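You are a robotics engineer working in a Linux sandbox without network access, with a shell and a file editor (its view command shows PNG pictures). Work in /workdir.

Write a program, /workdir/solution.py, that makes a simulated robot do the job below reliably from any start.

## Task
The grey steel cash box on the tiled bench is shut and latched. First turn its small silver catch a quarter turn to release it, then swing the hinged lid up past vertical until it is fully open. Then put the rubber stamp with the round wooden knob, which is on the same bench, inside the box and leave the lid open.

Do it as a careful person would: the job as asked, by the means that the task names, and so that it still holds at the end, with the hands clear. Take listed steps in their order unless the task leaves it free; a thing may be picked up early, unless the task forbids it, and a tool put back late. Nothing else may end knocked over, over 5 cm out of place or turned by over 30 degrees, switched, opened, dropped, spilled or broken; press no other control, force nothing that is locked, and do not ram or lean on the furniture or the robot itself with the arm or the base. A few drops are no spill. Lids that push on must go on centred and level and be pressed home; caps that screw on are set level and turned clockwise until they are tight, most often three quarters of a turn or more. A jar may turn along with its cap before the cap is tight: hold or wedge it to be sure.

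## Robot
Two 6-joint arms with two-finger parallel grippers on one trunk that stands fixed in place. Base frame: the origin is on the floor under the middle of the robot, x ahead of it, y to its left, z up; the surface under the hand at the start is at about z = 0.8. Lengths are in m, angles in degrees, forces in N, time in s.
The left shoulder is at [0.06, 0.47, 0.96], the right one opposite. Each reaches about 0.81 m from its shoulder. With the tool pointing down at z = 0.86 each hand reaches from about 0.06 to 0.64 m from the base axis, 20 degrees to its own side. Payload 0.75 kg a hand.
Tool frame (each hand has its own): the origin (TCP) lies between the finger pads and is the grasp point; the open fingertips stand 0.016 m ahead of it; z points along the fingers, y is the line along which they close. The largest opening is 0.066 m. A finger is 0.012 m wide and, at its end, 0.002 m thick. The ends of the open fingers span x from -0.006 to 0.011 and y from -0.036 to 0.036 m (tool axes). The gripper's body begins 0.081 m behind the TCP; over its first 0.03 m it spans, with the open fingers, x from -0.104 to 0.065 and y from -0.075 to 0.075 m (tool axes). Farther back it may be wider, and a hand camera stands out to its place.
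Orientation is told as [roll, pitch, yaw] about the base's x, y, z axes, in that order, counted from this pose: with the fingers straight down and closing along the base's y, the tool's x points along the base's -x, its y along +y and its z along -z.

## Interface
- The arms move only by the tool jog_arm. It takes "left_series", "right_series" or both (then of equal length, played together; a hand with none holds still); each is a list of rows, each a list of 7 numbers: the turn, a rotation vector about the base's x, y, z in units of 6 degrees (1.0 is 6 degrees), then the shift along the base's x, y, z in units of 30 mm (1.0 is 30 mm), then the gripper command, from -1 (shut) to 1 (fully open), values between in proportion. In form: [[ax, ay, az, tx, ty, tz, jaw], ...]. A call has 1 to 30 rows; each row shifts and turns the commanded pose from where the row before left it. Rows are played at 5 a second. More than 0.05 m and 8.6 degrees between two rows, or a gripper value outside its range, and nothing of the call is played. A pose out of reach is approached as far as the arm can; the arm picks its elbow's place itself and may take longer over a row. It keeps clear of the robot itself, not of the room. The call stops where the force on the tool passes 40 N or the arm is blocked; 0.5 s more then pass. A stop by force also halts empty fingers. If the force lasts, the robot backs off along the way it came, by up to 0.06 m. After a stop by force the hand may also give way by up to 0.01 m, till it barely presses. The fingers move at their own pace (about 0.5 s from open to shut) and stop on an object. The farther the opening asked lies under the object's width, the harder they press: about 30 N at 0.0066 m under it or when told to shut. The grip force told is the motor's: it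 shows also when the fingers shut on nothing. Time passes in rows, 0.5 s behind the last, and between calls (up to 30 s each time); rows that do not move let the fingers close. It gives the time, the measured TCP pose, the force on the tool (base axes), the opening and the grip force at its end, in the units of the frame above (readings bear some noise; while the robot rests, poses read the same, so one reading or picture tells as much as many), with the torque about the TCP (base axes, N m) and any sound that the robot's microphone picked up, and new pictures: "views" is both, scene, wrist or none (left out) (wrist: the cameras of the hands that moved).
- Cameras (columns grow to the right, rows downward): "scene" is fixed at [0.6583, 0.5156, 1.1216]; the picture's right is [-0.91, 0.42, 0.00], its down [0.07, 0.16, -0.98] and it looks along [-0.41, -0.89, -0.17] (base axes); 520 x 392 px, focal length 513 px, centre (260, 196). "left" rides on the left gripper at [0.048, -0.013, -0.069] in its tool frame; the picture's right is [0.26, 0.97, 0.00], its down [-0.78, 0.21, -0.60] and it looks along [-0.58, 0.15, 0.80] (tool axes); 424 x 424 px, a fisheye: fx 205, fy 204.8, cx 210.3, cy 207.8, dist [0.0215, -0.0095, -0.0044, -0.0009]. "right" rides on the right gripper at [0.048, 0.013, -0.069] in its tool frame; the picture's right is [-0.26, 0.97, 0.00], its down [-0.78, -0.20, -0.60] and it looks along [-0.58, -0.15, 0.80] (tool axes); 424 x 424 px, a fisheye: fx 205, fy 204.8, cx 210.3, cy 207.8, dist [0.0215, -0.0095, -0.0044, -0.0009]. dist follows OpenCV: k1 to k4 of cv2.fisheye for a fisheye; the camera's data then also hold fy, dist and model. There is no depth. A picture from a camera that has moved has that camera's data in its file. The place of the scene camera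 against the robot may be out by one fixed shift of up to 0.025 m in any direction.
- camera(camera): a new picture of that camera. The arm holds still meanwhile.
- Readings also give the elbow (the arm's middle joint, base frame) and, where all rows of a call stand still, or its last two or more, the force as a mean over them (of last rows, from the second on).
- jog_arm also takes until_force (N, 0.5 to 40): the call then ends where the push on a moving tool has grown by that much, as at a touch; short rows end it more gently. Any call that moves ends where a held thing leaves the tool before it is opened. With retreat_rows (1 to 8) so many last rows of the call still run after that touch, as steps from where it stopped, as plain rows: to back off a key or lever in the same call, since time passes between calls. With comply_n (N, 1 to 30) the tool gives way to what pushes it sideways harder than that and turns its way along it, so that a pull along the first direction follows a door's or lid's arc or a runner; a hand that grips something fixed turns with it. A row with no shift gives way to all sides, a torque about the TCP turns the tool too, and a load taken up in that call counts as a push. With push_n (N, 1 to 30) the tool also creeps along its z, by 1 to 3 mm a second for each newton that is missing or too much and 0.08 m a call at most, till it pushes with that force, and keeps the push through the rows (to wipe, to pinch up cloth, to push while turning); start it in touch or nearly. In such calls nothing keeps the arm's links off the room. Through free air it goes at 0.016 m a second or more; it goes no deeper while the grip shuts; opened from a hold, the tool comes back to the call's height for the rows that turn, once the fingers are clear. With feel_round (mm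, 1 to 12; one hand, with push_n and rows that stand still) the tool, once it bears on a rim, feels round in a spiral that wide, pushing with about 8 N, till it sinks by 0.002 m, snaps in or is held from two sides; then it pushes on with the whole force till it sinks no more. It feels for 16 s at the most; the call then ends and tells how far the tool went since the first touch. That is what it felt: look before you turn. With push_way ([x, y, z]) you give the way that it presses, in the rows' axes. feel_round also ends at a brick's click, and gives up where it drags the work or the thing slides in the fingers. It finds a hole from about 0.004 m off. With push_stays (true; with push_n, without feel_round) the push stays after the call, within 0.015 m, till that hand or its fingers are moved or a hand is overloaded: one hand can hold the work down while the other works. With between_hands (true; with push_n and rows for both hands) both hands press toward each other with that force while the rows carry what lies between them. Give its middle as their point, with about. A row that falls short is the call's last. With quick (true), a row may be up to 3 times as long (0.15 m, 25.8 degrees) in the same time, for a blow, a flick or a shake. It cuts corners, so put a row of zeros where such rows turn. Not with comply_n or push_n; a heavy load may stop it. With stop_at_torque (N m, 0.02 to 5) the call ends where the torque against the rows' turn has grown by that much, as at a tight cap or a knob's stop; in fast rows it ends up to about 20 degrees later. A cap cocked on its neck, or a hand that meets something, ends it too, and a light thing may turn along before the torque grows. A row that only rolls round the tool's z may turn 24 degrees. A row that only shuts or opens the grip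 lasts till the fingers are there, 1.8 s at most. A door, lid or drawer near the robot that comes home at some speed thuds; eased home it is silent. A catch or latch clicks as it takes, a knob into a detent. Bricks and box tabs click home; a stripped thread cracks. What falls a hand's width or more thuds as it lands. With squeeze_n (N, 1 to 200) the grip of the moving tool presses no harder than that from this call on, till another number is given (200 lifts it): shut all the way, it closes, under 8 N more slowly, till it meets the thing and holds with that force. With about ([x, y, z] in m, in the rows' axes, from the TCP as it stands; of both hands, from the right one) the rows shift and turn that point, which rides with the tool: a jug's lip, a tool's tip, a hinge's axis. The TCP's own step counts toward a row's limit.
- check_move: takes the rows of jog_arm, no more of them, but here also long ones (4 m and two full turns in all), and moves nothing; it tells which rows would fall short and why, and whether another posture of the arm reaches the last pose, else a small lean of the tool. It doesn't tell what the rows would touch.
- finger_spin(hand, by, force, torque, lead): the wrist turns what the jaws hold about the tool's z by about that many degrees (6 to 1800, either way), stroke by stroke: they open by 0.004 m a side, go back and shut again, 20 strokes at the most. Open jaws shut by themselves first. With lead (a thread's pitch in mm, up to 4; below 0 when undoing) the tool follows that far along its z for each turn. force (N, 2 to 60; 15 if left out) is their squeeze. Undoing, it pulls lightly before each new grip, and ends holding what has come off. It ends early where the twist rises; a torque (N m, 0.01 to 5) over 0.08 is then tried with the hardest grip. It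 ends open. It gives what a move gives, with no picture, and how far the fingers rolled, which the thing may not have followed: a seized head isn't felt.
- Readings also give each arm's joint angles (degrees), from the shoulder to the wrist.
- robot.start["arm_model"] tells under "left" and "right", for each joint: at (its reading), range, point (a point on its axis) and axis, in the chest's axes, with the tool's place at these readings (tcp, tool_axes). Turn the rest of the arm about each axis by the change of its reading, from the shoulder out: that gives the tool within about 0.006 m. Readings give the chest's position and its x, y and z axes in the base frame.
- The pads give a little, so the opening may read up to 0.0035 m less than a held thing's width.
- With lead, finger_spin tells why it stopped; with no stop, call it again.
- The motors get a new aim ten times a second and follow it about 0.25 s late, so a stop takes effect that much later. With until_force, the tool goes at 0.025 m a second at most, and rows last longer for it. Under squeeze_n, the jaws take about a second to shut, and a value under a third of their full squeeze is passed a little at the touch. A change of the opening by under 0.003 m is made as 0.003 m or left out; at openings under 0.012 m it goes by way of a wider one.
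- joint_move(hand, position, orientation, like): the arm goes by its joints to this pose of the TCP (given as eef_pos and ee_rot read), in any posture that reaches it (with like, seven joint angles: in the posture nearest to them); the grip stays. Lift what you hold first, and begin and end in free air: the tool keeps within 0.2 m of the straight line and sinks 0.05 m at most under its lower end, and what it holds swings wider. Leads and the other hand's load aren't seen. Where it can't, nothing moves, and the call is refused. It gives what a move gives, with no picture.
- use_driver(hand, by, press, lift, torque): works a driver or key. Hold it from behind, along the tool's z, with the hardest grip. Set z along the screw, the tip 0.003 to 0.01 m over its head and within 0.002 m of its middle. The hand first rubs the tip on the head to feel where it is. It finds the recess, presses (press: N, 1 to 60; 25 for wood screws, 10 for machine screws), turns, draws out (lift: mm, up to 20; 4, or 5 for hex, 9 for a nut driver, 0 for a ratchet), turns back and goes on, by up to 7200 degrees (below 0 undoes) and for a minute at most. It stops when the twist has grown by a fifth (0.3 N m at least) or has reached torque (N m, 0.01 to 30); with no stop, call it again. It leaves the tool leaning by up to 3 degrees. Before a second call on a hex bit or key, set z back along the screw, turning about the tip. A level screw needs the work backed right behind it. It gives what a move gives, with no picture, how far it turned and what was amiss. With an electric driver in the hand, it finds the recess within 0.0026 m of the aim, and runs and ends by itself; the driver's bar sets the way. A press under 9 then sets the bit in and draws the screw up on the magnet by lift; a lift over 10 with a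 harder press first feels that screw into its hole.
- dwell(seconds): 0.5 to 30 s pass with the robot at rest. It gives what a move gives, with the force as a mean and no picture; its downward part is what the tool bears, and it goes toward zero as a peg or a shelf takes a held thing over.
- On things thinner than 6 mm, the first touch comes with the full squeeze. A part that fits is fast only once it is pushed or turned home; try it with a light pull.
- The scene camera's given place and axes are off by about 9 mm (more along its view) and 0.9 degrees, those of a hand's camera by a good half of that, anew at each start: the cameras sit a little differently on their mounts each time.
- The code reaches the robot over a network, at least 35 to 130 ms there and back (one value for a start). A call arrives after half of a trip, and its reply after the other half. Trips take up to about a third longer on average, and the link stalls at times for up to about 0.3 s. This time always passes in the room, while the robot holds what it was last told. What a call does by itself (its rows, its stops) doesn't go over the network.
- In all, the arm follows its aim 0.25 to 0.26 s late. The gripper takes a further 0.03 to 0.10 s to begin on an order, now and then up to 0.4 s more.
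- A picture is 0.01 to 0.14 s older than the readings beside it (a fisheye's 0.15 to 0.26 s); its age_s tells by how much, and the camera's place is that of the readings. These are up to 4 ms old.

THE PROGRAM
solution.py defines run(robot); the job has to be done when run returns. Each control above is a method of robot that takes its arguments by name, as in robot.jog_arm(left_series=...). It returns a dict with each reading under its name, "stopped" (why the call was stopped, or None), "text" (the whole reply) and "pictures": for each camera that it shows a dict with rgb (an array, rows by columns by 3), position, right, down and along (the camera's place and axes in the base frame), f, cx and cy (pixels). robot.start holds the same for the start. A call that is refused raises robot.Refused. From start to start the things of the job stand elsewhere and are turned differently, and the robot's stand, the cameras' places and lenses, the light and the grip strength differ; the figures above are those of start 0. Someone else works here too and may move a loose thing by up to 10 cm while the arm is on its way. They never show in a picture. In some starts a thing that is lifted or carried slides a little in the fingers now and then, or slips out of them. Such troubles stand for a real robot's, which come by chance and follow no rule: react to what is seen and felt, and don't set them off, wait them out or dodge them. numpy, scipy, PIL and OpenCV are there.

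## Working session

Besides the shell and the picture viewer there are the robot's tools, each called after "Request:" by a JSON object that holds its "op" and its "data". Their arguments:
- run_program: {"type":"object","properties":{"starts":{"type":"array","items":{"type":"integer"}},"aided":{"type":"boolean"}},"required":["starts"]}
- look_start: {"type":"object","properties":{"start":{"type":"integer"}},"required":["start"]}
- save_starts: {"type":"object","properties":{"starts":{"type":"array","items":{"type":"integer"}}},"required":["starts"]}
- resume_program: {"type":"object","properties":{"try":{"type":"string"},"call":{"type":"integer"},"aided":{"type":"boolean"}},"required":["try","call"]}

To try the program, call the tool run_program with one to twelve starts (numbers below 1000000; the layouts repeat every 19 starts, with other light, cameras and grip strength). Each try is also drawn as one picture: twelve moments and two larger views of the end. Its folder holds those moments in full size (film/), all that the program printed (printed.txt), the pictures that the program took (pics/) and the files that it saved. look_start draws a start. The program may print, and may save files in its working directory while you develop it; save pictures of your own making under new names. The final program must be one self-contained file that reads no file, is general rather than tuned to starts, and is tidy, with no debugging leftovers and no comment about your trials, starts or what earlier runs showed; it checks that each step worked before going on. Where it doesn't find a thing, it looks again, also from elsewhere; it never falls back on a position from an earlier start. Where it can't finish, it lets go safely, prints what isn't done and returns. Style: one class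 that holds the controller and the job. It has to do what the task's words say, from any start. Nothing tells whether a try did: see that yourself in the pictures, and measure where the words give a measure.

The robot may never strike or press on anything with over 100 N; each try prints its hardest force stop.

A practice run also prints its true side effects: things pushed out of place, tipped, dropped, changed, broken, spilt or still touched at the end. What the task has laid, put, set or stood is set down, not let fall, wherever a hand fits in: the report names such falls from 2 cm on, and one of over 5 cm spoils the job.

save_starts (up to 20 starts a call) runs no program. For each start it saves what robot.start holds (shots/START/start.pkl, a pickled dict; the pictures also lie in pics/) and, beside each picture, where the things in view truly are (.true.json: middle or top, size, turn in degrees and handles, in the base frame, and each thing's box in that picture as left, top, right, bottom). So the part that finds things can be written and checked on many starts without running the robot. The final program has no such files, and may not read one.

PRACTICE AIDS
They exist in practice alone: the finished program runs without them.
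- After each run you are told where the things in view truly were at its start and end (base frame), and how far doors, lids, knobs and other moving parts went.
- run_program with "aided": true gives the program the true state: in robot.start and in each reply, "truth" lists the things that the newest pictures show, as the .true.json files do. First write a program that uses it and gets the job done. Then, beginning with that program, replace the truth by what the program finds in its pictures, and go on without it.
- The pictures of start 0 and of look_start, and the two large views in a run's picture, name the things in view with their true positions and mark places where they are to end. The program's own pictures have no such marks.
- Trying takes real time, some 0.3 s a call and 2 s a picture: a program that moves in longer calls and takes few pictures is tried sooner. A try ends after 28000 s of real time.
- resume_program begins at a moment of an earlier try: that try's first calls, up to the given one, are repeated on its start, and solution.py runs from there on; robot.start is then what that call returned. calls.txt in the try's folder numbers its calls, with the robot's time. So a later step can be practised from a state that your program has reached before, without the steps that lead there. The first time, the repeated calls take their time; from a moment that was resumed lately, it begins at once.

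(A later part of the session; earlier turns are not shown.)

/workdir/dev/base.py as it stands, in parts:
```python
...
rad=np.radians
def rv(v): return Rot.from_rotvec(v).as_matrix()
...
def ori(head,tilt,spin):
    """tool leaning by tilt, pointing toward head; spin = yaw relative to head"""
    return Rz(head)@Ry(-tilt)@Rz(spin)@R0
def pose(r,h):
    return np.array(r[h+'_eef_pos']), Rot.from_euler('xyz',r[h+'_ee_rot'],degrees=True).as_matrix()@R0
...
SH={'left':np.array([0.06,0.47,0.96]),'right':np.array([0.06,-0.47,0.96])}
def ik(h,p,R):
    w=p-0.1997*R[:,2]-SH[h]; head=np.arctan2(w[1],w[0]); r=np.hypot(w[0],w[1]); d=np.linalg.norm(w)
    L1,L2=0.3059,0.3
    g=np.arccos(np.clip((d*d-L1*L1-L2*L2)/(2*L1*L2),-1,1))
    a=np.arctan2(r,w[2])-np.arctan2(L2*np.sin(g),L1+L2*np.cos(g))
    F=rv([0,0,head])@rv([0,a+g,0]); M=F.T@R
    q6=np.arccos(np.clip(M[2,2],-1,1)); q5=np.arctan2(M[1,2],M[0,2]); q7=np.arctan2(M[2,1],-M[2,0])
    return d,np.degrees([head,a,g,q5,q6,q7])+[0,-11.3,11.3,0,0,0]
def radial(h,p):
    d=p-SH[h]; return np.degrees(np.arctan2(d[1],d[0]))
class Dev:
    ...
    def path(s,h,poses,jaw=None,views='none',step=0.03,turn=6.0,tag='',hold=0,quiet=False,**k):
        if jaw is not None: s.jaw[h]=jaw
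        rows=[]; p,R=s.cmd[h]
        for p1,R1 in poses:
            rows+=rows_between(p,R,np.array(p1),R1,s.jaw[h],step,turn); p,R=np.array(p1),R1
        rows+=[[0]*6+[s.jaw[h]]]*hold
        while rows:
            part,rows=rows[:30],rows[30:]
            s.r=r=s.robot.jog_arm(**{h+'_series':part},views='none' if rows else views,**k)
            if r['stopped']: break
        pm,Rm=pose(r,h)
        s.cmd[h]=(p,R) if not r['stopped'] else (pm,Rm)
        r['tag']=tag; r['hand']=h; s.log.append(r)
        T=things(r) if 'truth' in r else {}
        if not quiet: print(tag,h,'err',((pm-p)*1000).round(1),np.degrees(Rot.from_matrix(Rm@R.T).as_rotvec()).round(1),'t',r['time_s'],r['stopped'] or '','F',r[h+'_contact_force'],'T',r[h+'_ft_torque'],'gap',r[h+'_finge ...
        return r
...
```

Request:
{"op": "run_program", "data": {"starts": [1,2,3,5,7,10], "aided": true}}

```text
start 1: the program ran to its end; ended at 31 s after 19 calls; force stops 0; side effects: none; picture: runs/004_start1/film.png
truly, at the start (base frame, m): cash box catch middle [0.311, 0.018, 0.873], turned to -0.0 degrees (shut 0.0, open 90.0); cash box lid middle [0.374, -0.056, 0.865], turned to -0.0 degrees (shut 0.0, open 100.0); rubber stamp middle [0.298, -0.258, 0.839], turned 90.0 degrees; cash box middle [0.374, -0.053, 0.834], turned 90.0 degrees; ink pad middle [0.41, 0.3, 0.808], turned -90.0 degrees
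truly, at the end (base frame, m): cash box catch middle [0.311, 0.018, 0.873], turned to -0.0 degrees (shut 0.0, open 90.0); cash box lid middle [0.374, -0.056, 0.865], turned to -0.0 degrees (shut 0.0, open 100.0); rubber stamp middle [0.298, -0.258, 0.839], turned 90.0 degrees; cash box middle [0.374, -0.053, 0.834], turned 90.0 degrees; ink pad middle [0.41, 0.3, 0.808], turned -90.0 degrees
truly, parts that move: cash box catch turns from 0 (shut) to 90 (open) degrees: -0 at the start, -0 to -0 on the way, -0 at the end; cash box lid turns from 0 (shut) to 100 (open) degrees: -0 at the start, -0 to -0 on the way, -0 at the end
0.0, 66.7, 0.0, 95.8, 60.6]
[ 48.9  -4.9  80.8  -0.  104.5  48.9] [48.9, -4.8, 0.0, 80.7, 0.0, 104.5, 48.8]
park right err [ 2.8  1.1 -0.3] [-0.3  0.6  0.1] t 1.6  F [10.7, 6.2, 8.6] T [-0.19, 0.33, -0.05] gap 0.066 0.1 q4 102.8 
survey left err [ 0.2 -2.  -5. ] [ 0.8  1.8 -0.3] t 4.3  F [10.4, -14.3, 5.8] T [0.37, 0.24, -0.02] gap 0.066 0.1 q4 100.8 
box left err [-0.2  7.  -1.2] [ 0.3  1.3 -0.2] t 5.9  F [-8.6, 14.4, -4.0] T [0.43, 0.18, 0.02] gap 0.066 0.1 q4 89.4 
catch left err [-0.8  4.6  1.8] [0.1 1.6 0.5] t 8.4  F [-12.8, 22.7, -7.6] T [-0.43, -0.14, 0.05] gap 0.066 0.1 q4 60.3 
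catch left err [0.8 2.4 6.6] [-0.3  1.3  0.4] t 9.7  F [3.3, -5.2, 7.2] T [0.37, 0.28, 0.06] gap 0.066 0.1 q4 65.9 
catch left err [0.2 2.7 0.1] [-0.1  1.  -0.1] t 12.2  F [4.1, -7.0, 3.3] T [0.16, 0.02, -0.04] gap 0.066 0.1 q4 67.1 
catch left err [-1.   2.6 -3.7] [ 0.1  0.2 -0.1] t 14.6  F [2.5, -3.7, 0.6] T [-0.06, -0.09, -0.08] gap 0.066 0.0 q4 67.9 
step[0.003, 0, 0] left err [-3.   2.5 -2.9] [0.1 0.3 0.1] t 15.5  F [-9.7, 17.0, -6.4] T [-0.33, -0.29, 0.05] gap 0.066 0.0 q4 67.7 
step[0.003, 0, 0] left err [-3.6  2.8 -1.2] [-0.1  0.2  0.2] t 16.4  F [-11.0, 17.7, -4.9] T [-0.35, -0.31, 0.04] gap 0.066 0.0 q4 67.3 
step[-0.003, 0, 0] left err [-0.6  2.7 -1.2] [-0.1  0.2  0.2] t 17.2  F [0.4, -0.6, 0.8] T [0.12, 0.02, -0.01] gap 0.066 0.1 q4 67.3 
step[-0.003, 0, 0] left err [ 1.1  2.9 -2.1] [0.  0.3 0.1] t 18.1  F [8.0, -10.7, 5.1] T [0.44, 0.13, -0.05] gap 0.066 0.0 q4 67.5 
step[0, 0, 0.003] left err [ 0.6  2.9 -5.4] [0.1 0.3 0.1] t 18.9  F [-0.4, 2.0, -2.2] T [-0.34, -0.32, -0.04] gap 0.066 0.1 q4 67.5 
step[0, 0, 0.003] left err [-0.7  4.4 -8. ] [0.5 0.6 0. ] t 19.8  F [-3.1, 7.7, -6.1] T [-0.36, -0.27, -0.04] gap 0.066 0.1 q4 67.5 
step[0, 0, -0.003] left err [-0.5  4.  -4.9] [0.4 0.5 0.1] t 20.6  F [7.2, -11.7, 3.4] T [0.46, 0.17, -0.07] gap 0.066 0.1 q4 67.5 
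step[0, 0, -0.003] left err [ 0.4  2.7 -2.4] [0.1 0.3 0.1] t 21.5  F [7.8, -12.0, 5.1] T [0.46, 0.18, -0.05] gap 0.066 0.2 q4 67.6 
up left err [ -0.7   3.3 -16.9] [1.5 0.9 0. ] t 22.9  F [-2.5, 5.0, -9.1] T [-0.49, -0.2, -0.02] gap 0.026 0.1 q4 60.8 
park left err [ 2.8 -3.2  3.1] [-0.6  0.6  0.3] t 26.0  F [11.0, -8.3, 5.4] T [-0.23, -0.39, 0.09] gap 0.066 0.2 q4 99.7 
stamp right err [-0.1 -0.5 -0.2] [-0.   0.9 -0.3] t 29.1  F [8.6, 6.8, 4.7] T [-0.28, 0.22, 0.01] gap 0.066 0.0 q4 129.2 
stamp right err [-1.1  0.4  7.4] [0.4 0.2 0.8] t 30.5  F [0.5, -0.3, 7.4] T [-0.17, 0.11, 0.1] gap 0.066 0.0 q4 155.4

start 2: the program ran to its end; ended at 30 s after 19 calls; force stops 0; side effects: none; picture: runs/004_start2/film.png
truly, at the start (base frame, m): cash box catch middle [0.45, -0.066, 0.873], turned to -0.0 degrees (shut 0.0, open 90.0); cash box lid middle [0.468, 0.029, 0.865], turned to -0.0 degrees (shut 0.0, open 100.0); rubber stamp middle [0.419, -0.227, 0.839], turned -154.0 degrees; cash box middle [0.465, 0.027, 0.834], turned -142.0 degrees; ink pad middle [0.46, 0.3, 0.808], turned -90.0 degrees
truly, at the end (base frame, m): cash box catch middle [0.45, -0.066, 0.873], turned to -0.0 degrees (shut 0.0, open 90.0); cash box lid middle [0.468, 0.029, 0.865], turned to -0.0 degrees (shut 0.0, open 100.0); rubber stamp middle [0.419, -0.227, 0.839], turned -154.0 degrees; cash box middle [0.465, 0.027, 0.834], turned -142.0 degrees; ink pad middle [0.46, 0.3, 0.808], turned -90.0 degrees
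truly, parts that move: cash box catch turns from 0 (shut) to 90 (open) degrees: -0 at the start, -0 to -0 on the way, -0 at the end; cash box lid turns from 0 (shut) to 100 (open) degrees: -0 at the start, -0 to -0 on the way, -0 at the end
69.2  -0.  102.3  50.3] [50.3, 9.2, 0.0, 69.1, 0.0, 102.4, 50.2]
park left err [ 2.  -3.5  3.4] [-0.  -0.4 -0.4] t 2.4  F [10.1, -6.1, 5.6] T [-0.21, -0.41, 0.04] gap 0.066 0.0 q4 102.6 
survey right err [ 0.3  1.5 -6.8] [-0.7  1.7  0.5] t 5.0  F [8.8, 13.1, 4.4] T [-0.31, 0.18, 0.03] gap 0.066 0.1 q4 101.4 
box right err [-3.3 -3.8 -1.8] [-0.1  1.   0.4] t 6.6  F [-10.5, -11.6, -3.4] T [-0.24, 0.16, 0.01] gap 0.066 0.1 q4 80.2 
catch right err [-3.2 -0.8 -0.3] [0.5 0.5 0.7] t 8.6  F [-18.0, -18.1, -6.1] T [0.28, -0.27, 0.07] gap 0.066 0.2 q4 50.5 
catch right err [-2.3 -0.1  3.7] [0.5 0.5 0.4] t 9.8  F [3.3, 2.3, 6.2] T [-0.37, 0.29, 0.02] gap 0.066 0.0 q4 55.8 
catch right err [-2.4 -1.4  0. ] [ 0.3  1.4 -0.2] t 12.2  F [-8.5, -7.8, 0.4] T [-0.11, 0.03, -0.05] gap 0.066 0.0 q4 55.4 
catch right err [-1.8 -2.2  0.3] [-0.6  2.  -0.2] t 14.6  F [-13.4, -13.3, -1.8] T [0.02, 0.08, -0.02] gap 0.066 0.1 q4 53.8 
step[0.003, 0, 0] right err [-3.3 -1.5 -0.2] [-0.6  1.8  0. ] t 15.4  F [-19.5, -17.3, -5.1] T [0.35, -0.25, -0.06] gap 0.066 0.0 q4 53.2 
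step[0.003, 0, 0] right err [-3.7 -0.3 -0.6] [-0.6  1.8  0. ] t 16.1  F [-19.1, -18.7, -5.3] T [0.36, -0.22, -0.03] gap 0.066 0.1 q4 52.0 
step[-0.003, 0, 0] right err [-1.5 -1.2 -2.4] [-0.8  2.   0. ] t 16.9  F [7.8, 7.6, 4.0] T [-0.23, 0.34, -0.01] gap 0.066 0.0 q4 52.3 
step[-0.003, 0, 0] right err [-0.7 -2.8 -7.7] [-1.2  2.4  0. ] t 17.7  F [12.4, 11.2, 4.2] T [-0.25, 0.35, 0.03] gap 0.066 0.1 q4 53.4 
step[0, 0, 0.003] right err [ -1.5  -3.1 -11.9] [-1.3  2.5  0. ] t 18.5  F [-6.3, -7.9, -5.1] T [0.42, -0.27, 0.02] gap 0.066 0.1 q4 53.6 
step[0, 0, 0.003] right err [ -2.1  -3.5 -13.9] [-1.5  2.7  0. ] t 19.3  F [-8.3, -8.2, -7.1] T [0.36, -0.23, 0.04] gap 0.066 0.0 q4 53.4 
step[0, 0, -0.003] right err [ -1.5  -3.  -10.1] [-1.3  2.6  0. ] t 20.1  F [10.9, 10.3, 2.8] T [-0.26, 0.34, 0.0] gap 0.066 0.0 q4 53.3 
step[0, 0, -0.003] right err [-1.  -2.5 -7.7] [-1.2  2.4  0. ] t 20.9  F [11.5, 12.8, 4.0] T [-0.27, 0.34, 0.07] gap 0.066 0.0 q4 53.4 
up right err [-1.6 -2.  -9.1] [-1.4  2.5  0. ] t 22.3  F [-11.8, -13.0, -8.4] T [0.32, -0.24, 0.02] gap 0.026 0.0 q4 43.9 
park right err [3.6 2.8 1.7] [0.3 0.6 0.5] t 26.5  F [10.0, 7.3, 5.5] T [0.29, -0.31, 0.05] gap 0.066 0.1 q4 99.9 
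stamp right err [-1.6 -3.3  9.1] [0.7 0.2 0. ] t 28.1  F [1.3, 0.4, 6.7] T [-0.18, 0.27, -0.05] gap 0.066 0.0 q4 109.7 
stamp right err [-1.7 -1.   9. ] [0.6 0.2 1. ] t 29.5  F [0.1, 0.6, 5.7] T [-0.12, 0.17, 0.07] gap 0.066 0.0 q4 134.8

start 3: the program ran to its end; ended at 33 s after 19 calls; force stops 0; side effects: none; picture: runs/004_start3/film.png
truly, at the start (base frame, m): cash box catch middle [0.456, 0.0, 0.873], turned to -0.0 degrees (shut 0.0, open 90.0); cash box lid middle [0.526, 0.068, 0.865], turned to -0.0 degrees (shut 0.0, open 100.0); rubber stamp middle [0.385, -0.108, 0.839], turned -39.0 degrees; cash box middle [0.523, 0.068, 0.834], turned -177.0 degrees; ink pad middle [0.41, 0.3, 0.808], turned -90.0 degrees
truly, at the end (base frame, m): cash box catch middle [0.456, 0.0, 0.873], turned to -0.0 degrees (shut 0.0, open 90.0); cash box lid middle [0.526, 0.068, 0.865], turned to -0.0 degrees (shut 0.0, open 100.0); rubber stamp middle [0.385, -0.108, 0.839], turned -39.0 degrees; cash box middle [0.523, 0.068, 0.834], turned -177.0 degrees; ink pad middle [0.41, 0.3, 0.808], turned -90.0 degrees
truly, parts that move: cash box catch turns from 0 (shut) to 90 (open) degrees: -0 at the start, -0 to -0 on the way, -0 at the end; cash box lid turns from 0 (shut) to 100 (open) degrees: -0 at the start, -0 to -0 on the way, -0 at the end
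  0.  94.6 60.3] [60.4, 16.1, 0.0, 69.8, 0.0, 94.7, 60.2]
park right err [3.1 2.6 3.2] [ 0.  -0.1  0.1] t 2.6  F [10.0, 5.6, 5.6] T [0.13, -0.33, -0.07] gap 0.0659 0.0 q4 102.4 
survey left err [-0.3 -2.  -6.6] [ 0.9  1.4 -0.3] t 5.1  F [8.7, -12.6, 5.8] T [0.35, 0.14, 0.04] gap 0.0659 0.1 q4 101.3 
box left err [-4.6  3.2 -2.8] [-0.   1.1 -0.9] t 6.7  F [-12.5, 9.6, -4.1] T [0.3, 0.3, 0.0] gap 0.0659 0.1 q4 88.9 
catch left err [-1.2  4.  -1.7] [1.7 1.6 0.2] t 12.1  F [-14.3, 19.0, -6.3] T [-0.34, -0.18, 0.0] gap 0.0659 0.0 q4 61.0 
catch left err [-2.3  5.1 -2.6] [2.  1.9 0.2] t 13.2  F [-11.1, 15.9, -0.6] T [0.26, 0.34, 0.02] gap 0.0659 0.1 q4 60.7 
catch left err [-2.1  1.3 -4. ] [ 1.   1.4 -0.9] t 15.6  F [-0.3, -0.2, 1.3] T [-0.01, -0.14, -0.02] gap 0.0659 0.1 q4 61.1 
catch left err [-1.6  0.9 -6.3] [ 0.5  1.5 -0.7] t 17.9  F [2.8, -4.1, 1.5] T [0.04, 0.02, -0.02] gap 0.0659 0.2 q4 61.7 
step[0.003, 0, 0] left err [-3.1  2.9 -6.5] [ 0.6  1.6 -0.6] t 18.7  F [-14.4, 15.9, -4.0] T [-0.25, -0.27, 0.05] gap 0.0659 0.0 q4 61.6 
step[0.003, 0, 0] left err [-2.6  2.5 -2.3] [ 0.3  1.4 -0.4] t 19.6  F [-16.1, 18.2, -2.7] T [-0.26, -0.32, 0.05] gap 0.0659 0.0 q4 60.6 
step[-0.003, 0, 0] left err [ 0.7  2.2 -2.6] [ 0.3  1.4 -0.4] t 20.3  F [4.3, -4.3, 3.3] T [0.27, 0.16, -0.01] gap 0.0659 0.0 q4 60.4 
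step[-0.003, 0, 0] left err [ 0.5  3.6 -9.3] [ 0.8  1.8 -0.4] t 21.1  F [10.9, -10.2, 4.3] T [0.26, 0.28, -0.04] gap 0.0659 0.0 q4 61.6 
step[0, 0, 0.003] left err [ -0.6   3.9 -13.5] [ 1.   2.  -0.4] t 21.8  F [-6.7, 9.2, -5.7] T [-0.36, -0.23, -0.06] gap 0.0659 0.2 q4 61.8 
step[0, 0, 0.003] left err [ -1.6   4.3 -15.8] [ 1.2  2.2 -0.4] t 22.7  F [-7.1, 9.7, -5.5] T [-0.29, -0.18, -0.03] gap 0.0659 0.0 q4 61.6 
step[0, 0, -0.003] left err [ -1.    3.6 -11.5] [ 1.   2.1 -0.4] t 23.4  F [6.5, -6.0, 0.6] T [0.3, 0.33, -0.04] gap 0.0659 0.1 q4 61.4 
step[0, 0, -0.003] left err [-0.5  2.8 -9.5] [ 0.7  1.8 -0.4] t 24.2  F [8.8, -12.0, 3.5] T [0.31, 0.33, 0.02] gap 0.0659 0.0 q4 61.7 
up left err [ -1.2   3.2 -27. ] [ 1.9  2.8 -0.4] t 25.5  F [-0.6, 3.2, -8.0] T [-0.39, -0.19, -0.02] gap 0.0259 0.1 q4 55.0 
park left err [ 4.2 -3.1 -0.9] [-0.3  0.1 -0.4] t 28.7  F [9.9, -7.3, 5.7] T [-0.18, -0.31, -0.07] gap 0.0659 0.0 q4 100.6 
stamp right err [-2.  -5.7  4.3] [ 0.3  1.2 -0.3] t 31.8  F [-8.2, -9.5, -3.0] T [-0.23, 0.14, 0.0] gap 0.0659 0.1 q4 99.2 
stamp right err [-1.  -0.8  8.2] [0.6 0.4 0.7] t 33.3  F [1.0, 2.2, 6.8] T [-0.25, 0.2, 0.02] gap 0.0659 0.0 q4 123.8

start 5: the program ran to its end; ended at 30 s after 19 calls; force stops 0; side effects: none; picture: runs/004_start5/film.png
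truly, at the start (base frame, m): cash box catch middle [0.528, 0.037, 0.873], turned to -0.0 degrees (shut 0.0, open 90.0); cash box lid middle [0.47, 0.115, 0.865], turned to -0.0 degrees (shut 0.0, open 100.0); rubber stamp middle [0.414, -0.281, 0.839], turned -58.0 degrees; cash box middle [0.47, 0.112, 0.834], turned -94.0 degrees; ink pad middle [0.41, 0.3, 0.808], turned -90.0 degrees
truly, at the end (base frame, m): cash box catch middle [0.436, 0.029, 0.873], turned to 0.0 degrees (shut 0.0, open 90.0); cash box lid middle [0.376, 0.105, 0.865], turned to -0.0 degrees (shut 0.0, open 100.0); rubber stamp middle [0.414, -0.281, 0.839], turned -58.0 degrees; cash box middle [0.376, 0.102, 0.834], turned -93.0 degrees; ink pad middle [0.41, 0.3, 0.808], turned -90.0 degrees; cardboard box middle [0.816, -0.247, 0.868], turned -90.0 degrees
truly, parts that move: cash box catch turns from 0 (shut) to 90 (open) degrees: -0 at the start, -0 to -0 on the way, 0 at the end; cash box lid turns from 0 (shut) to 100 (open) degrees: -0 at the start, -0 to -0 on the way, -0 at the end; scale needle turns from -60 (shut) to 410 (open) degrees: -0 at the start, -0 to -0 on the way, -0 at the end; zero screw turns from -150 (shut) to 150 (open) degrees: 0 at the start, 0 to 0 on the way, 0 at the end; dial scale cradle slides from -2 (shut) to 16 (open) mm: -0 at the start, -0 to -0 on the way, -0 at the end
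4, 2.6, 0.0, 88.0, -0.1, 90.1, 39.4]
[61.4 23.2 59.   0.1 98.5 61.4] [61.4, 23.3, 0.0, 59.0, 0.1, 98.4, 61.4]
park right err [2.3 1.7 3.4] [ 0.4 -0.3  0.4] t 2.8  F [11.1, 6.3, 6.3] T [0.21, -0.38, -0.01] gap 0.066 0.1 q4 102.7 
survey left err [ 2.7  0.3 -9.1] [0.7 1.5 0.2] t 5.3  F [9.9, -11.3, 5.0] T [0.29, 0.12, 0.02] gap 0.066 0.0 q4 101.8 
box left err [-3.1 -1.8  6.1] [-0.3  0.3 -0.7] t 6.9  F [-0.3, -1.6, 5.7] T [0.28, 0.19, -0.02] gap 0.066 0.1 q4 105.7 
catch left err [-2.3  3.7 -3. ] [-0.   1.5 -0.4] t 9.6  F [-12.6, 12.6, -2.0] T [-0.24, -0.13, 0.01] gap 0.066 0.0 q4 67.2 
catch left err [-3.2  3.5 -5. ] [ 0.3  1.6 -0.4] t 10.8  F [-14.5, 14.8, 0.4] T [0.25, 0.26, -0.03] gap 0.066 0.2 q4 63.6 
catch left err [-1.4  2.2 -5.7] [-0.   1.  -0.4] t 13.1  F [-6.0, 5.2, -0.8] T [-0.12, -0.17, -0.01] gap 0.066 0.2 q4 63.7 
catch left err [-1.1  1.8 -8. ] [0.3 0.3 0.2] t 15.5  F [4.1, -3.2, 1.6] T [0.05, 0.19, -0.03] gap 0.066 0.1 q4 64.3 
step[0.003, 0, 0] left err [-4.   1.4 -7.3] [0.3 0.2 0.2] t 16.2  F [-13.5, 12.4, -1.8] T [-0.22, -0.23, -0.02] gap 0.066 0.0 q4 64.1 
step[0.003, 0, 0] left err [-4.2  0.7 -2.8] [ 0.  -0.1  0.1] t 17.0  F [-17.3, 14.6, -2.2] T [-0.14, -0.26, 0.0] gap 0.066 0.1 q4 63.2 
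step[-0.003, 0, 0] left err [-0.9  0.6 -2.6] [ 0.  -0.1  0.1] t 17.7  F [3.7, -2.3, 3.9] T [0.23, 0.21, -0.02] gap 0.066 0.0 q4 63.1 
step[-0.003, 0, 0] left err [-0.5  1.1 -6.6] [0.3 0.2 0.2] t 18.5  F [9.6, -7.6, 3.8] T [0.22, 0.32, -0.01] gap 0.066 0.0 q4 63.8 
step[0, 0, 0.003] left err [-0.6  1.1 -9.8] [0.3 0.3 0.2] t 19.2  F [9.8, -7.8, 1.7] T [-0.06, 0.03, -0.01] gap 0.066 0.1 q4 63.8 
step[0, 0, 0.003] left err [ -1.3   1.6 -13.4] [0.6 0.5 0.2] t 19.9  F [-1.2, 0.0, -2.6] T [-0.28, -0.23, 0.0] gap 0.066 0.2 q4 63.8 
step[0, 0, -0.003] left err [ -1.3   1.7 -10.4] [0.6 0.5 0.2] t 20.7  F [7.4, -5.3, 2.5] T [0.21, 0.31, 0.0] gap 0.066 0.1 q4 63.8 
step[0, 0, -0.003] left err [-0.9  1.2 -7.9] [0.3 0.3 0.2] t 21.4  F [8.5, -7.6, 3.7] T [0.23, 0.33, 0.01] gap 0.066 0.0 q4 64.0 
up left err [ -2.6   0.7 -30.4] [1.6 1.7 0.3] t 22.8  F [0.8, 0.3, -7.5] T [-0.28, -0.23, -0.02] gap 0.026 0.1 q4 58.2 
park left err [ 1.8 -5.4  1.4] [-0.2  0.5  0.1] t 26.1  F [9.1, -7.8, 6.3] T [-0.23, -0.18, 0.0] gap 0.066 0.1 q4 100.1 
stamp right err [-1.7 -1.   9.8] [1.1 0.1 0.3] t 28.7  F [-0.1, 1.3, 5.9] T [-0.27, 0.3, 0.01] gap 0.066 0.0 q4 115.5 
stamp right err [-2.  -1.2 11.1] [0.9 0.3 1.2] t 30.0  F [1.1, -0.4, 7.9] T [-0.15, 0.23, 0.08] gap 0.066 0.1 q4 140.8

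start 7: the program ran to its end; ended at 30 s after 19 calls; force stops 0; side effects: none; picture: runs/004_start7/film.png
truly, at the start (base frame, m): cash box catch middle [0.401, -0.17, 0.873], turned to -0.0 degrees (shut 0.0, open 90.0); cash box lid middle [0.369, -0.077, 0.865], turned to -0.0 degrees (shut 0.0, open 100.0); rubber stamp middle [0.426, -0.316, 0.839], turned 135.0 degrees; cash box middle [0.368, -0.081, 0.834], turned -112.0 degrees; ink pad middle [0.41, 0.25, 0.808], turned -90.0 degrees
truly, at the end (base frame, m): cash box catch middle [0.401, -0.17, 0.873], turned to -0.0 degrees (shut 0.0, open 90.0); cash box lid middle [0.369, -0.077, 0.865], turned to -0.0 degrees (shut 0.0, open 100.0); rubber stamp middle [0.426, -0.316, 0.839], turned 135.0 degrees; cash box middle [0.368, -0.081, 0.834], turned -112.0 degrees; ink pad middle [0.41, 0.25, 0.808], turned -90.0 degrees; cardboard box middle [0.816, -0.297, 0.868], turned -90.0 degrees
truly, parts that move: cash box catch turns from 0 (shut) to 90 (open) degrees: -0 at the start, -0 to -0 on the way, -0 at the end; cash box lid turns from 0 (shut) to 100 (open) degrees: -0 at the start, -0 to -0 on the way, -0 at the end
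02  3.670e+01] [36.6, -8.5, 0.0, 83.8, 0.1, 105.2, 36.6]
park left err [ 2.3 -3.1  7.2] [-0.4 -0.4 -0. ] t 3.0  F [10.3, -5.5, 5.5] T [-0.26, -0.25, 0.03] gap 0.0661 0.0 q4 101.8 
survey right err [-0.8 -2.6  2.1] [0.3 0.1 0. ] t 5.6  F [0.1, 0.6, 6.2] T [-0.31, 0.09, -0.03] gap 0.0661 0.1 q4 102.3 
box right err [ 2.2 -0.5 -8.5] [-1.   1.1  0.1] t 6.5  F [9.9, 10.9, 1.4] T [-0.2, 0.13, -0.02] gap 0.0661 0.0 q4 114.0 
catch right err [-4.8 -1.8 -1.7] [ 0.5  0.8 -0.2] t 8.8  F [-13.0, -10.0, -4.3] T [0.28, -0.21, -0.09] gap 0.0661 0.1 q4 83.4 
catch right err [-2.5 -1.4  2.1] [ 0.6  0.6 -0.2] t 9.9  F [1.7, 1.9, 6.0] T [-0.25, 0.2, 0.01] gap 0.0661 0.1 q4 87.8 
catch right err [-3.3 -1.8 -1.4] [-0.   1.3 -0.4] t 12.3  F [-7.6, -5.4, -0.3] T [0.04, -0.02, -0.04] gap 0.0661 0.0 q4 87.6 
catch right err [-3.1 -3.1 -0.6] [-0.7  1.6 -0.2] t 14.6  F [-4.3, -3.0, 2.5] T [-0.14, 0.26, -0.03] gap 0.0661 0.1 q4 87.2 
step[0.003, 0, 0] right err [-4.2 -1.6 -1.4] [-0.6  1.4 -0. ] t 15.4  F [-13.6, -10.7, -2.2] T [0.21, -0.17, -0.04] gap 0.0661 0.1 q4 86.7 
step[0.003, 0, 0] right err [-5.2 -1.6 -1. ] [-0.6  1.4 -0. ] t 16.1  F [-12.2, -10.2, -3.3] T [0.28, -0.22, -0.09] gap 0.0661 0.1 q4 86.2 
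step[-0.003, 0, 0] right err [-2.1 -1.6 -1. ] [-0.6  1.4 -0. ] t 16.9  F [-1.6, -1.7, 2.9] T [-0.07, 0.13, 0.02] gap 0.0661 0.1 q4 86.1 
step[-0.003, 0, 0] right err [-0.4 -1.8 -2.4] [-0.8  1.6  0.1] t 17.6  F [5.9, 4.5, 3.9] T [-0.16, 0.3, 0.03] gap 0.0661 0.2 q4 86.5 
step[0, 0, 0.003] right err [-0.7 -1.9 -5.5] [-0.8  1.6  0.1] t 18.4  F [3.0, 1.0, -1.4] T [0.25, -0.16, -0.04] gap 0.0661 0.0 q4 86.5 
step[0, 0, 0.003] right err [-2.1 -2.3 -8.7] [-1.   1.9  0.1] t 19.1  F [1.4, 0.3, -2.0] T [0.27, -0.23, -0.01] gap 0.0661 0.0 q4 86.5 
step[0, 0, -0.003] right err [-2.3 -2.4 -5.6] [-1.   1.9  0.1] t 19.8  F [2.9, 2.2, 0.5] T [-0.18, 0.3, -0.01] gap 0.0661 0.1 q4 86.5 
step[0, 0, -0.003] right err [-1.2 -1.4 -2.5] [-0.8  1.6  0.1] t 20.6  F [5.0, 4.8, 3.5] T [-0.15, 0.28, -0.03] gap 0.0661 0.0 q4 86.5 
up right err [ -2.6  -2.7 -16.9] [-1.9  3.   0.1] t 21.9  F [-0.8, 0.1, -7.7] T [0.16, -0.23, -0.01] gap 0.0259 0.0 q4 81.0 
park right err [ 2.   1.6 -2.4] [0.1 0.6 0.4] t 27.1  F [10.0, 6.2, 5.3] T [0.1, -0.3, 0.01] gap 0.0661 0.1 q4 101.1 
stamp right err [-3.  -0.4  3.6] [ 0.4 -0.2  0.3] t 28.6  F [0.6, 1.3, 5.7] T [-0.16, 0.23, 0.01] gap 0.0661 0.1 q4 117.3 
stamp right err [-0.2 -0.   5. ] [0.5 0.2 0.5] t 29.9  F [0.0, 1.5, 6.5] T [-0.11, 0.13, 0.05] gap 0.0661 0.1 q4 141.8

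start 10: the program ran to its end; ended at 30 s after 19 calls; force stops 0; side effects: none; picture: runs/004_start10/film.png
truly, at the start (base frame, m): cash box catch middle [0.383, 0.099, 0.873], turned to -0.0 degrees (shut 0.0, open 90.0); cash box lid middle [0.459, 0.037, 0.865], turned to -0.0 degrees (shut 0.0, open 100.0); rubber stamp middle [0.344, -0.166, 0.839], turned 144.0 degrees; cash box middle [0.458, 0.04, 0.834], turned 100.0 degrees; ink pad middle [0.41, 0.35, 0.808], turned -90.0 degrees
truly, at the end (base frame, m): cash box catch middle [0.383, 0.099, 0.873], turned to -0.0 degrees (shut 0.0, open 90.0); cash box lid middle [0.459, 0.037, 0.865], turned to -0.0 degrees (shut 0.0, open 100.0); rubber stamp middle [0.344, -0.166, 0.839], turned 144.0 degrees; cash box middle [0.458, 0.04, 0.834], turned 100.0 degrees; ink pad middle [0.41, 0.35, 0.808], turned -90.0 degrees
truly, parts that move: cash box catch turns from 0 (shut) to 90 (open) degrees: -0 at the start, -0 to -0 on the way, -0 at the end; cash box lid turns from 0 (shut) to 100 (open) degrees: -0 at the start, -0 to -0 on the way, -0 at the end
.4, 51.5]
[51.6 15.2 71.  -0.1 94.4 51.6] [51.6, 15.4, 0.0, 70.8, 0.0, 94.5, 51.6]
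park right err [-1.8  5.7  5.4] [ 0.  -0.1  0.4] t 2.2  F [10.0, 6.4, 5.9] T [0.26, -0.24, -0.01] gap 0.066 0.1 q4 102.4 
survey left err [ 0.8 -0.5 -5.5] [ 0.7  1.5 -0.4] t 4.8  F [9.4, -11.3, 5.1] T [0.42, 0.19, -0.01] gap 0.066 0.1 q4 101.4 
box left err [-7.2  4.7  0.3] [ 0.2  1.  -0.6] t 6.2  F [-9.9, 10.4, -2.9] T [0.27, 0.43, 0.01] gap 0.066 0.0 q4 95.9 
catch left err [-1.8  1.9  1.3] [-0.2  1.4  0.3] t 8.7  F [-13.7, 14.5, -5.2] T [-0.41, -0.21, 0.05] gap 0.066 0.0 q4 69.2 
catch left err [-0.5  1.1  7.8] [-0.5  1.1  0.1] t 9.9  F [3.0, -4.1, 6.4] T [0.28, 0.36, 0.04] gap 0.066 0.1 q4 74.4 
catch left err [-0.6  2.2  0.9] [-0.4  0.6 -0.1] t 12.4  F [6.1, -5.3, 3.5] T [0.17, 0.31, 0.03] gap 0.066 0.1 q4 75.7 
catch left err [-1.   1.8 -0.5] [-0.   0.1 -0.2] t 14.8  F [0.6, -1.4, -0.6] T [-0.23, -0.06, -0.02] gap 0.066 0.1 q4 76.0 
step[0.003, 0, 0] left err [-3.6  2.1  0.5] [ 0.1  0.2 -0.2] t 15.6  F [-11.1, 12.1, -4.8] T [-0.39, -0.21, 0.05] gap 0.066 0.0 q4 75.8 
step[0.003, 0, 0] left err [-4.4  1.6  2.8] [-0.2 -0.  -0.2] t 16.5  F [-13.3, 13.3, -3.7] T [-0.38, -0.24, 0.05] gap 0.066 0.1 q4 75.3 
step[-0.003, 0, 0] left err [-1.3  1.6  2.8] [-0.2 -0.  -0.2] t 17.3  F [2.9, -2.3, 2.7] T [-0.01, 0.08, 0.03] gap 0.066 0.0 q4 75.3 
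step[-0.003, 0, 0] left err [-0.8  2.7  0.1] [ 0.1  0.3 -0.2] t 18.1  F [7.9, -7.7, 4.5] T [0.27, 0.37, -0.01] gap 0.066 0.1 q4 75.8 
step[0, 0, 0.003] left err [-0.9  2.7 -3.1] [ 0.1  0.3 -0.2] t 18.9  F [3.5, -2.9, 0.6] T [-0.14, -0.03, -0.03] gap 0.066 0.1 q4 75.9 
step[0, 0, 0.003] left err [-2.1  3.5 -5.9] [ 0.4  0.6 -0.2] t 19.8  F [-3.6, 5.1, -4.8] T [-0.4, -0.26, -0.02] gap 0.066 0.1 q4 75.9 
step[0, 0, -0.003] left err [-2.1  3.4 -2.7] [ 0.4  0.6 -0.2] t 20.6  F [-2.5, 3.7, -2.2] T [-0.05, 0.03, 0.01] gap 0.066 0.1 q4 75.8 
step[0, 0, -0.003] left err [-1.3  2.2  0. ] [ 0.2  0.2 -0.2] t 21.4  F [7.7, -8.4, 4.9] T [0.27, 0.35, -0.01] gap 0.066 0.0 q4 75.9 
up left err [ -1.    2.2 -14.7] [ 1.3  1.1 -0.2] t 22.9  F [0.0, 1.5, -8.8] T [-0.43, -0.26, -0.02] gap 0.026 0.2 q4 69.4 
park left err [ 5.1 -2.4  5.6] [-0.4  0.5  0.1] t 25.5  F [9.5, -6.6, 5.8] T [-0.14, -0.39, 0.02] gap 0.066 0.1 q4 99.1 
stamp right err [-1.1 -2.9  9.6] [ 0.9  0.1 -0.2] t 28.7  F [0.9, -0.1, 7.1] T [-0.33, 0.14, 0.0] gap 0.066 0.1 q4 113.2 
stamp right err [-0.9 -1.3 10. ] [0.5 0.4 0.7] t 30.1  F [0.2, 0.5, 7.2] T [-0.12, 0.09, 0.07] gap 0.066 0.0 q4 138.0
```

```bash
cd /workdir; python3 - <<'EOF'
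s=open('dev/base.py').read()
s=s.replace("r['tag']=tag;","r['cmd']=(p,R); r['tag']=tag;")
s=s.replace("def radial(","""def fk(h,q):
    head,a,e,q5,q6,q7=rad(q); a=a+rad(11.3); g=e-rad(11.3)
    F=rv([0,0,head])@rv([0,a+g,0]); R=F@rv([0,0,q5])@rv([0,q6,0])@rv([0,0,q7])
    return SH[h]+rv([0,0,head])@rv([0,a,0])@[0,0,0.3059]+F@[0,0,0.3]+0.1997*R[:,2],R
def radial(""")
open('dev/base.py','w').write(s)
EOF
cat > dev/e3.py <<'EOF'
def run(robot):
    D=Dev(robot); h='right'
    D.go('left',[0.28,0.36,1.1],ori(-25,0,0),quiet=True)
    q=np.array([30,40,60,0,60,0.])
    f=open('out.txt','w')
    def go(q,tag,**k):
        D.go(h,*fk(h,q),quiet=True,**k); qm=ik(h,*pose(D.r,h))[1]
        print(tag,'cmd',q.round(2),'err',(qm-q).round(2),D.r['right_contact_force'],D.r['time_s'],file=f)
    go(q,'go',hold=2)
    for j in range(6):
        for d,n in ((1,5),(-1,8),(1,3)):
            for i in range(n):
                q[j]+=d*(0.6 if j<3 else 1); go(q,f'j{j}')
    q[1]-=10; go(q,'big'); go(q,'rest'); go(q,'rest',hold=10)
    q[1]+=10; go(q,'big'); go(q,'rest'); go(q,'rest',hold=10)
    q[2]-=10; go(q,'big'); go(q,'rest'); go(q,'rest',hold=10)
    q[2]+=10; go(q,'big'); go(q,'rest'); go(q,'rest',hold=10)
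EOF
cat dev/base.py dev/e3.py > solution.py
```

```text
(no output)
```

Request:
{"op": "run_program", "data": {"starts": [3]}}

```text
start 3: the program ran to its end; ended at 99 s after 110 calls; force stops 0; side effects: none; picture: runs/005_start3/film.png
truly, at the start (base frame, m): cash box catch middle [0.456, 0.0, 0.873], turned to -0.0 degrees (shut 0.0, open 90.0); cash box lid middle [0.526, 0.068, 0.865], turned to -0.0 degrees (shut 0.0, open 100.0); rubber stamp middle [0.385, -0.108, 0.839], turned -39.0 degrees; cash box middle [0.523, 0.068, 0.834], turned -177.0 degrees; ink pad middle [0.41, 0.3, 0.808], turned -90.0 degrees
truly, at the end (base frame, m): cash box catch middle [0.456, 0.0, 0.873], turned to -0.0 degrees (shut 0.0, open 90.0); cash box lid middle [0.526, 0.068, 0.865], turned to -0.0 degrees (shut 0.0, open 100.0); rubber stamp middle [0.385, -0.108, 0.839], turned -39.0 degrees; cash box middle [0.523, 0.068, 0.834], turned -177.0 degrees; clear bag middle [0.81, -0.25, 0.86], its own corners [[0.705, -0.158, 0.854], [0.668, -0.256, 0.858], [0.918, -0.339, 0.864], [0.948, -0.233, 0.861]], 95% lying open; cardboard box middle [0.816, -0.247, 0.868], turned -90.0 degrees; clear bag middle [0.878, -0.237, 0.872], its own corners [[0.757, -0.184, 0.862], [0.751, -0.293, 0.86], [0.995, -0.277, 0.871], [0.991, -0.177, 0.867]], 87% lying open; clear bag middle [0.889, -0.258, 0.864], its own corners [[0.749, -0.261, 0.865], [0.792, -0.36, 0.865], [0.999, -0.249, 0.893], [0.981, -0.157, 0.86]], 89% lying open; ink pad middle [0.41, 0.3, 0.808], turned -90.0 degrees; scale needle middle [0.84, 0.12, 0.894], turned to -0.0 degrees (shut -60.0, open 410.0); zero screw middle [0.91, 0.038, 0.91], turned to 0.0 degrees (shut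 -150.0, open 150.0); dial scale middle [0.91, 0.12, 0.883], turned -90.0 degrees; dial scale cradle middle [0.91, 0.12, 0.985], slid to -0.0 (shut -0.002, open 0.016); scale bowl middle [0.91, 0.12, 1.012], turned -90.0 degrees
truly, parts that move: cash box catch turns from 0 (shut) to 90 (open) degrees: -0 at the start, -0 to -0 on the way, -0 at the end; cash box lid turns from 0 (shut) to 100 (open) degrees: -0 at the start, -0 to -0 on the way, -0 at the end; scale needle turns from -60 (shut) to 410 (open) degrees: -0 at the start, -0 to -0 on the way, -0 at the end; zero screw turns from -150 (shut) to 150 (open) degrees: 0 at the start, 0 to 0 on the way, 0 at the end; dial scale cradle slides from -2 (shut) to 16 (open) mm: -0 at the start, -0 to -0 on the way, -0 at the end
```

```bash
cd /workdir; sed 's/  */ /g' runs/005_start3/out.txt | awk '{print}' | sed 's/cmd.*err//' 
```

```text
go  [-0.26 -0.99 1.44 1.18 0.25 -0.64] [-18.3, -10.1, -0.3] 5.3
j0  [-0.48 -0.62 0.76 1.18 0.47 -0.66] [-19.4, -11.6, -3.1] 6.1
j0  [-0.51 -0.49 0.55 1.34 0.45 -0.86] [-19.9, -13.0, -1.8] 6.8
j0  [-0.48 -0.49 0.55 1.33 0.45 -0.83] [-4.1, -3.3, 3.1] 7.6
j0  [-0.45 -0.47 0.5 1.32 0.49 -0.79] [-4.6, -2.9, 3.6] 8.3
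j0  [-0.5 -0.48 0.52 1.3 0.46 -0.73] [-0.1, 0.7, 2.5] 9.1
j0  [-0.27 -0.48 0.59 1.52 0.41 -1.1 ] [-12.7, -6.9, 0.1] 9.8
j0  [-0.33 -0.45 0.57 1.55 0.4 -1.17] [-10.5, -5.2, 1.2] 10.6
j0  [-0.41 -0.42 0.47 1.57 0.48 -1.26] [-7.1, -3.1, 2.2] 11.3
j0  [-0.3 -0.39 0.5 1.57 0.41 -1.25] [-1.4, -0.5, 3.4] 12.1
j0  [-0.29 -0.37 0.44 1.57 0.36 -1.24] [1.3, 1.1, 4.1] 12.8
j0  [-0.39 -0.35 0.7 1.57 0.17 -1.24] [5.7, 4.7, 5.3] 13.6
j0  [-0.44 -0.3 0.64 1.67 0.18 -1.52] [-9.3, -5.2, 0.2] 14.3
j0  [-0.26 -0.34 0.65 1.37 0.3 -1.21] [-13.1, -6.7, -0.7] 15.1
j0  [-0.59 -0.31 0.63 1.38 0.3 -0.95] [-3.0, -2.0, 1.8] 15.8
j0  [-0.63 -0.34 0.74 1.51 0.21 -1.06] [-4.0, -3.2, 2.4] 16.6
j0  [-0.69 -0.3 0.55 1.49 0.36 -1.01] [-19.6, -11.3, -2.5] 17.4
j1  [-0.53 -0.37 0.52 1.35 0.36 -0.89] [-19.3, -11.6, -2.2] 18.1
j1  [-0.45 -0.42 0.43 1.09 0.3 -0.68] [-13.9, -8.1, 0.2] 18.9
j1  [-0.48 -0.73 0.53 1.34 0.01 -0.84] [2.5, 1.9, 5.9] 19.9
j1  [-0.48 -0.9 0.82 1.48 -0. -1.3 ] [0.3, 0.3, 4.4] 20.7
j1  [-0.45 -0.7 0.92 1.34 -0.1 -1.2 ] [-9.4, -6.3, 2.7] 21.5
j1  [-0.47 -0.12 0.51 1.34 0.42 -1.2 ] [-18.7, -10.3, -2.1] 22.2
j1  [-0.5 0.55 0.43 1.55 0.14 -1.25] [11.3, 6.6, 1.7] 23.0
j1  [-0.48 1.16 0.61 1.54 0.15 -1.23] [15.6, 10.5, 0.1] 23.7
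j1  [-0.48 1.72 0.65 1.46 0.15 -1.29] [14.6, 7.2, -3.4] 24.5
j1  [-0.45 2.09 0.33 1.42 0.4 -1.13] [17.4, 9.4, -3.1] 25.2
j1  [-0.5 2.02 0.5 1.55 0.4 -1.24] [7.1, 3.6, -5.9] 26.0
j1  [-0.51 2.08 0.41 1.57 0.33 -1.26] [15.4, 8.4, -3.0] 26.8
j1  [-0.48 2.24 0.21 1.56 0.57 -1.22] [10.7, 6.6, -4.2] 27.5
j1  [-0.5 1.44 0.43 1.46 0.15 -1.19] [6.2, 3.5, -4.2] 28.3
j1  [-0.54 0.82 0.44 1.7 0.27 -1.35] [9.9, 5.8, 0.9] 29.0
j1  [-0.51 0.18 0.52 1.5 0.11 -1.32] [7.6, 3.2, 2.0] 29.8
j2  [-0.49 0.24 0.56 1.49 0.12 -1.3 ] [12.3, 7.2, 3.4] 30.5
j2  [-0.47 0.16 0.69 1.47 -0.03 -1.28] [12.3, 6.5, 2.9] 31.3
j2  [-0.45 0.2 0.77 1.43 -0.15 -1.15] [10.9, 7.8, 2.7] 32.0
j2  [-0.48 0.23 0.31 1.54 0.18 -1.23] [9.8, 7.2, 3.3] 32.8
j2  [-0.49 0.19 0.49 1.55 -0.06 -1.24] [-1.6, -0.9, 0.0] 33.7
j2  [-0.48 0.26 0.64 1.34 0.41 -1.22] [-2.9, -2.1, 0.2] 34.5
j2  [-0.47 0.23 0.39 1.45 0.7 -1.25] [-5.2, -3.3, -0.6] 35.2
j2  [-0.46 0.23 0.23 1.26 0.75 -1.25] [-15.6, -8.8, -3.5] 36.0
j2  [-0.44 0.21 0.64 1.34 0.77 -1.17] [-10.9, -7.2, -1.1] 36.7
j2  [-0.47 0.16 0.99 1.47 0.46 -1.27] [-13.4, -8.6, -2.6] 37.5
j2  [-0.46 0.28 0.84 1.47 0.41 -1.25] [-10.7, -6.0, -1.2] 38.2
j2  [-0.44 0.17 0.99 1.44 0.25 -1.12] [-13.4, -8.9, -1.6] 39.0
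j2  [-0.44 0.21 0.94 1.44 0.27 -1.13] [-9.9, -5.1, -0.9] 39.8
j2  [-0.44 0.19 0.39 1.45 0.14 -1.13] [10.2, 5.7, 3.4] 40.5
j2  [-0.44 0.22 0.36 1.44 0.03 -1.13] [5.4, 3.1, 2.4] 41.3
j2  [-0.46 0.25 0.02 1.37 0.35 -1.21] [-6.4, -3.4, -0.6] 42.0
j3  [-0.46 0.23 0.46 1.21 0.03 -1.16] [10.5, 6.2, 3.8] 42.8
j3  [-0.44 0.24 0.57 1.17 0.1 -1.15] [2.7, 1.4, 0.6] 43.5
j3  [-0.43 0.26 0.5 0.9 0.33 -0.73] [-1.6, -1.1, -0.6] 44.4
j3  [-0.48 0.21 0.62 1.01 0.03 -0.88] [9.7, 4.9, 2.9] 45.1
j3  [-0.45 0.23 0.62 0.96 0.18 -0.83] [-1.9, -0.7, -0.6] 45.9
j3  [-0.45 0.23 0.57 1.26 0.14 -0.78] [3.4, 0.8, 0.8] 46.8
j3  [-0.43 0.31 0.46 1.59 0.32 -1.08] [6.6, 3.4, 2.2] 47.6
j3  [-0.48 0.27 0.57 1.3 0.17 -0.96] [3.1, 2.5, 0.6] 48.5
j3  [-0.45 0.24 0.56 1.6 0.22 -1.15] [-3.3, -2.6, -1.4] 49.3
j3  [-0.49 0.27 0.55 1.76 0.21 -1.24] [8.5, 5.1, 4.1] 50.1
j3  [-0.49 0.22 0.65 1.56 0.14 -1.12] [5.0, 2.0, 1.3] 50.8
j3  [-0.43 0.2 0.67 1.31 0.12 -0.82] [6.2, 2.4, 2.1] 51.6
j3  [-0.43 0.29 0.65 1.81 0.03 -1.04] [6.6, 3.4, 2.9] 52.3
j3  [-0.43 0.24 0.78 1.11 -0.04 -1.1 ] [6.8, 3.9, 1.7] 53.1
j3  [-0.43 0.23 0.79 1.19 0.18 -1.16] [-11.2, -6.3, -3.6] 53.8
j3  [-0.45 0.21 0.79 1.28 0.11 -0.97] [0.7, 1.7, 0.5] 54.8
j4  [-0.42 0.26 0.72 1.38 -0.37 -0.98] [-2.2, -1.1, 0.0] 55.5
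j4  [-0.47 0.25 0.7 1.29 -0.14 -1.06] [-2.0, -1.8, -0.6] 56.3
j4  [-0.42 0.23 0.77 1.45 -0.39 -0.98] [6.1, 4.2, 0.6] 57.0
j4  [-0.44 0.24 0.75 1.36 -0.37 -1.03] [1.0, 0.3, -0.1] 57.8
j4  [-0.45 0.26 0.75 1.23 -0.2 -0.96] [-4.2, -2.2, -1.9] 58.5
j4  [-0.44 0.23 0.74 1.34 0.45 -1.01] [-6.2, -3.5, 0.3] 59.3
j4  [-0.44 0.19 0.53 1.36 0.8 -1.02] [-6.1, -3.6, -0.3] 60.0
j4  [-0.41 0.17 0.59 1.34 0.45 -0.92] [-9.0, -4.0, 0.0] 60.8
j4  [-0.45 0.27 0.41 1.48 0.83 -1.04] [-9.2, -5.1, 0.0] 61.6
j4  [-0.45 0.23 0.5 1.4 0.29 -1.03] [9.6, 4.3, 3.2] 62.3
j4  [-0.45 0.27 0.43 1.42 0.31 -1.06] [7.9, 5.1, 3.4] 63.1
j4  [-0.45 0.25 0.53 1.52 0.33 -1.03] [4.9, 2.4, 2.4] 63.9
j4  [-0.47 0.23 0.48 1.54 0.4 -1.08] [4.2, 2.4, 2.4] 64.6
j4  [-0.45 0.32 0.56 1.53 -0.46 -1.06] [10.7, 6.9, 1.4] 65.3
j4  [-0.42 0.23 0.79 1.38 -0.31 -0.93] [1.6, 1.6, -1.3] 66.1
j4  [-0.44 0.16 0.9 1.29 -0.35 -0.97] [1.7, 0.9, -0.3] 66.9
j5  [-0.46 0.28 0.68 1.53 0.24 -1.25] [-9.1, -4.3, -2.4] 67.6
j5  [-0.45 0.28 0.66 1.46 0.23 -1.44] [-8.4, -4.7, -1.8] 68.4
j5  [-0.44 0.27 0.66 1.43 0.21 -1.48] [-8.5, -4.1, -2.9] 69.1
j5  [-0.49 0.26 0.66 1.57 0.19 -1.74] [-8.1, -3.4, -1.4] 69.9
j5  [-0.47 0.29 0.57 1.47 0.29 -1.25] [-8.6, -4.7, -1.4] 70.6
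j5  [-0.43 0.23 0.64 1.4 0.11 -0.65] [-5.5, -2.5, -1.4] 71.6
j5  [-0.49 0.21 0.94 1.56 -0.23 -1.03] [2.5, 2.3, 0.5] 72.3
j5  [-0.46 0.22 0.92 1.51 -0.09 -1.01] [1.4, 2.9, 0.7] 73.1
j5  [-0.48 0.22 0.77 1.58 -0. -1.11] [-5.3, -2.9, -0.9] 74.0
j5  [-0.46 0.26 0.63 1.29 0.32 -0.69] [-1.5, -1.0, 0.7] 74.8
j5  [-0.46 0.26 0.22 1.46 0.65 -0.81] [-16.2, -8.8, -3.3] 75.5
j5  [-0.47 0.3 0.06 1.34 0.68 -0.61] [5.5, 3.4, 2.2] 76.4
j5  [-0.45 0.24 0.21 1.31 0.39 -0.62] [-4.4, -2.2, -1.6] 77.2
j5  [-0.43 0.27 0.14 1.51 0.64 -1.42] [-6.9, -4.0, -1.7] 77.9
j5  [-0.44 0.24 0.27 1.5 0.33 -1.48] [8.9, 4.6, 3.2] 78.7
j5  [-0.44 0.28 0.27 1.54 0.38 -1.46] [8.8, 4.7, 2.9] 79.4
big  [-0.51 2.1 0.76 1.48 0.16 -1.1 ] [5.6, 2.8, -4.6] 80.8
rest  [-0.49 2.03 0.6 1.47 0.28 -1.07] [10.0, 5.8, -2.6] 81.5
rest  [-0.52 1.88 0.66 1.49 0.17 -1.11] [9.8, 5.4, -2.9] 84.3
big  [-0.46 -1.04 1.13 1.53 -0.28 -1.11] [-1.7, 0.0, 3.4] 85.7
rest  [-0.49 -0.76 1.14 1.54 -0.16 -1.14] [-13.1, -7.9, -1.3] 86.5
rest  [-0.51 -0.72 1.11 1.55 -0.17 -1.17] [-11.7, -5.3, 1.0] 89.2
big  [-0.5 -0.82 1.88 1.55 -0.14 -1.04] [-19.4, -10.8, -4.1] 90.4
rest  [-0.49 -0.79 1.79 1.55 -0.09 -1.03] [-18.3, -9.6, -2.9] 91.1
rest  [-0.51 -0.76 1.72 1.56 -0.14 -1.05] [-14.5, -8.4, -2.6] 93.9
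big  [-0.48 -0.51 0.26 1.42 0.17 -1.06] [3.8, 2.3, 5.7] 95.0
rest  [-0.48 -0.54 0.48 1.42 0.08 -1.07] [3.7, 3.4, 6.0] 95.8
rest  [-0.46 -0.53 0.68 1.41 -0.04 -1.05] [2.0, 0.7, 4.5] 98.6
```

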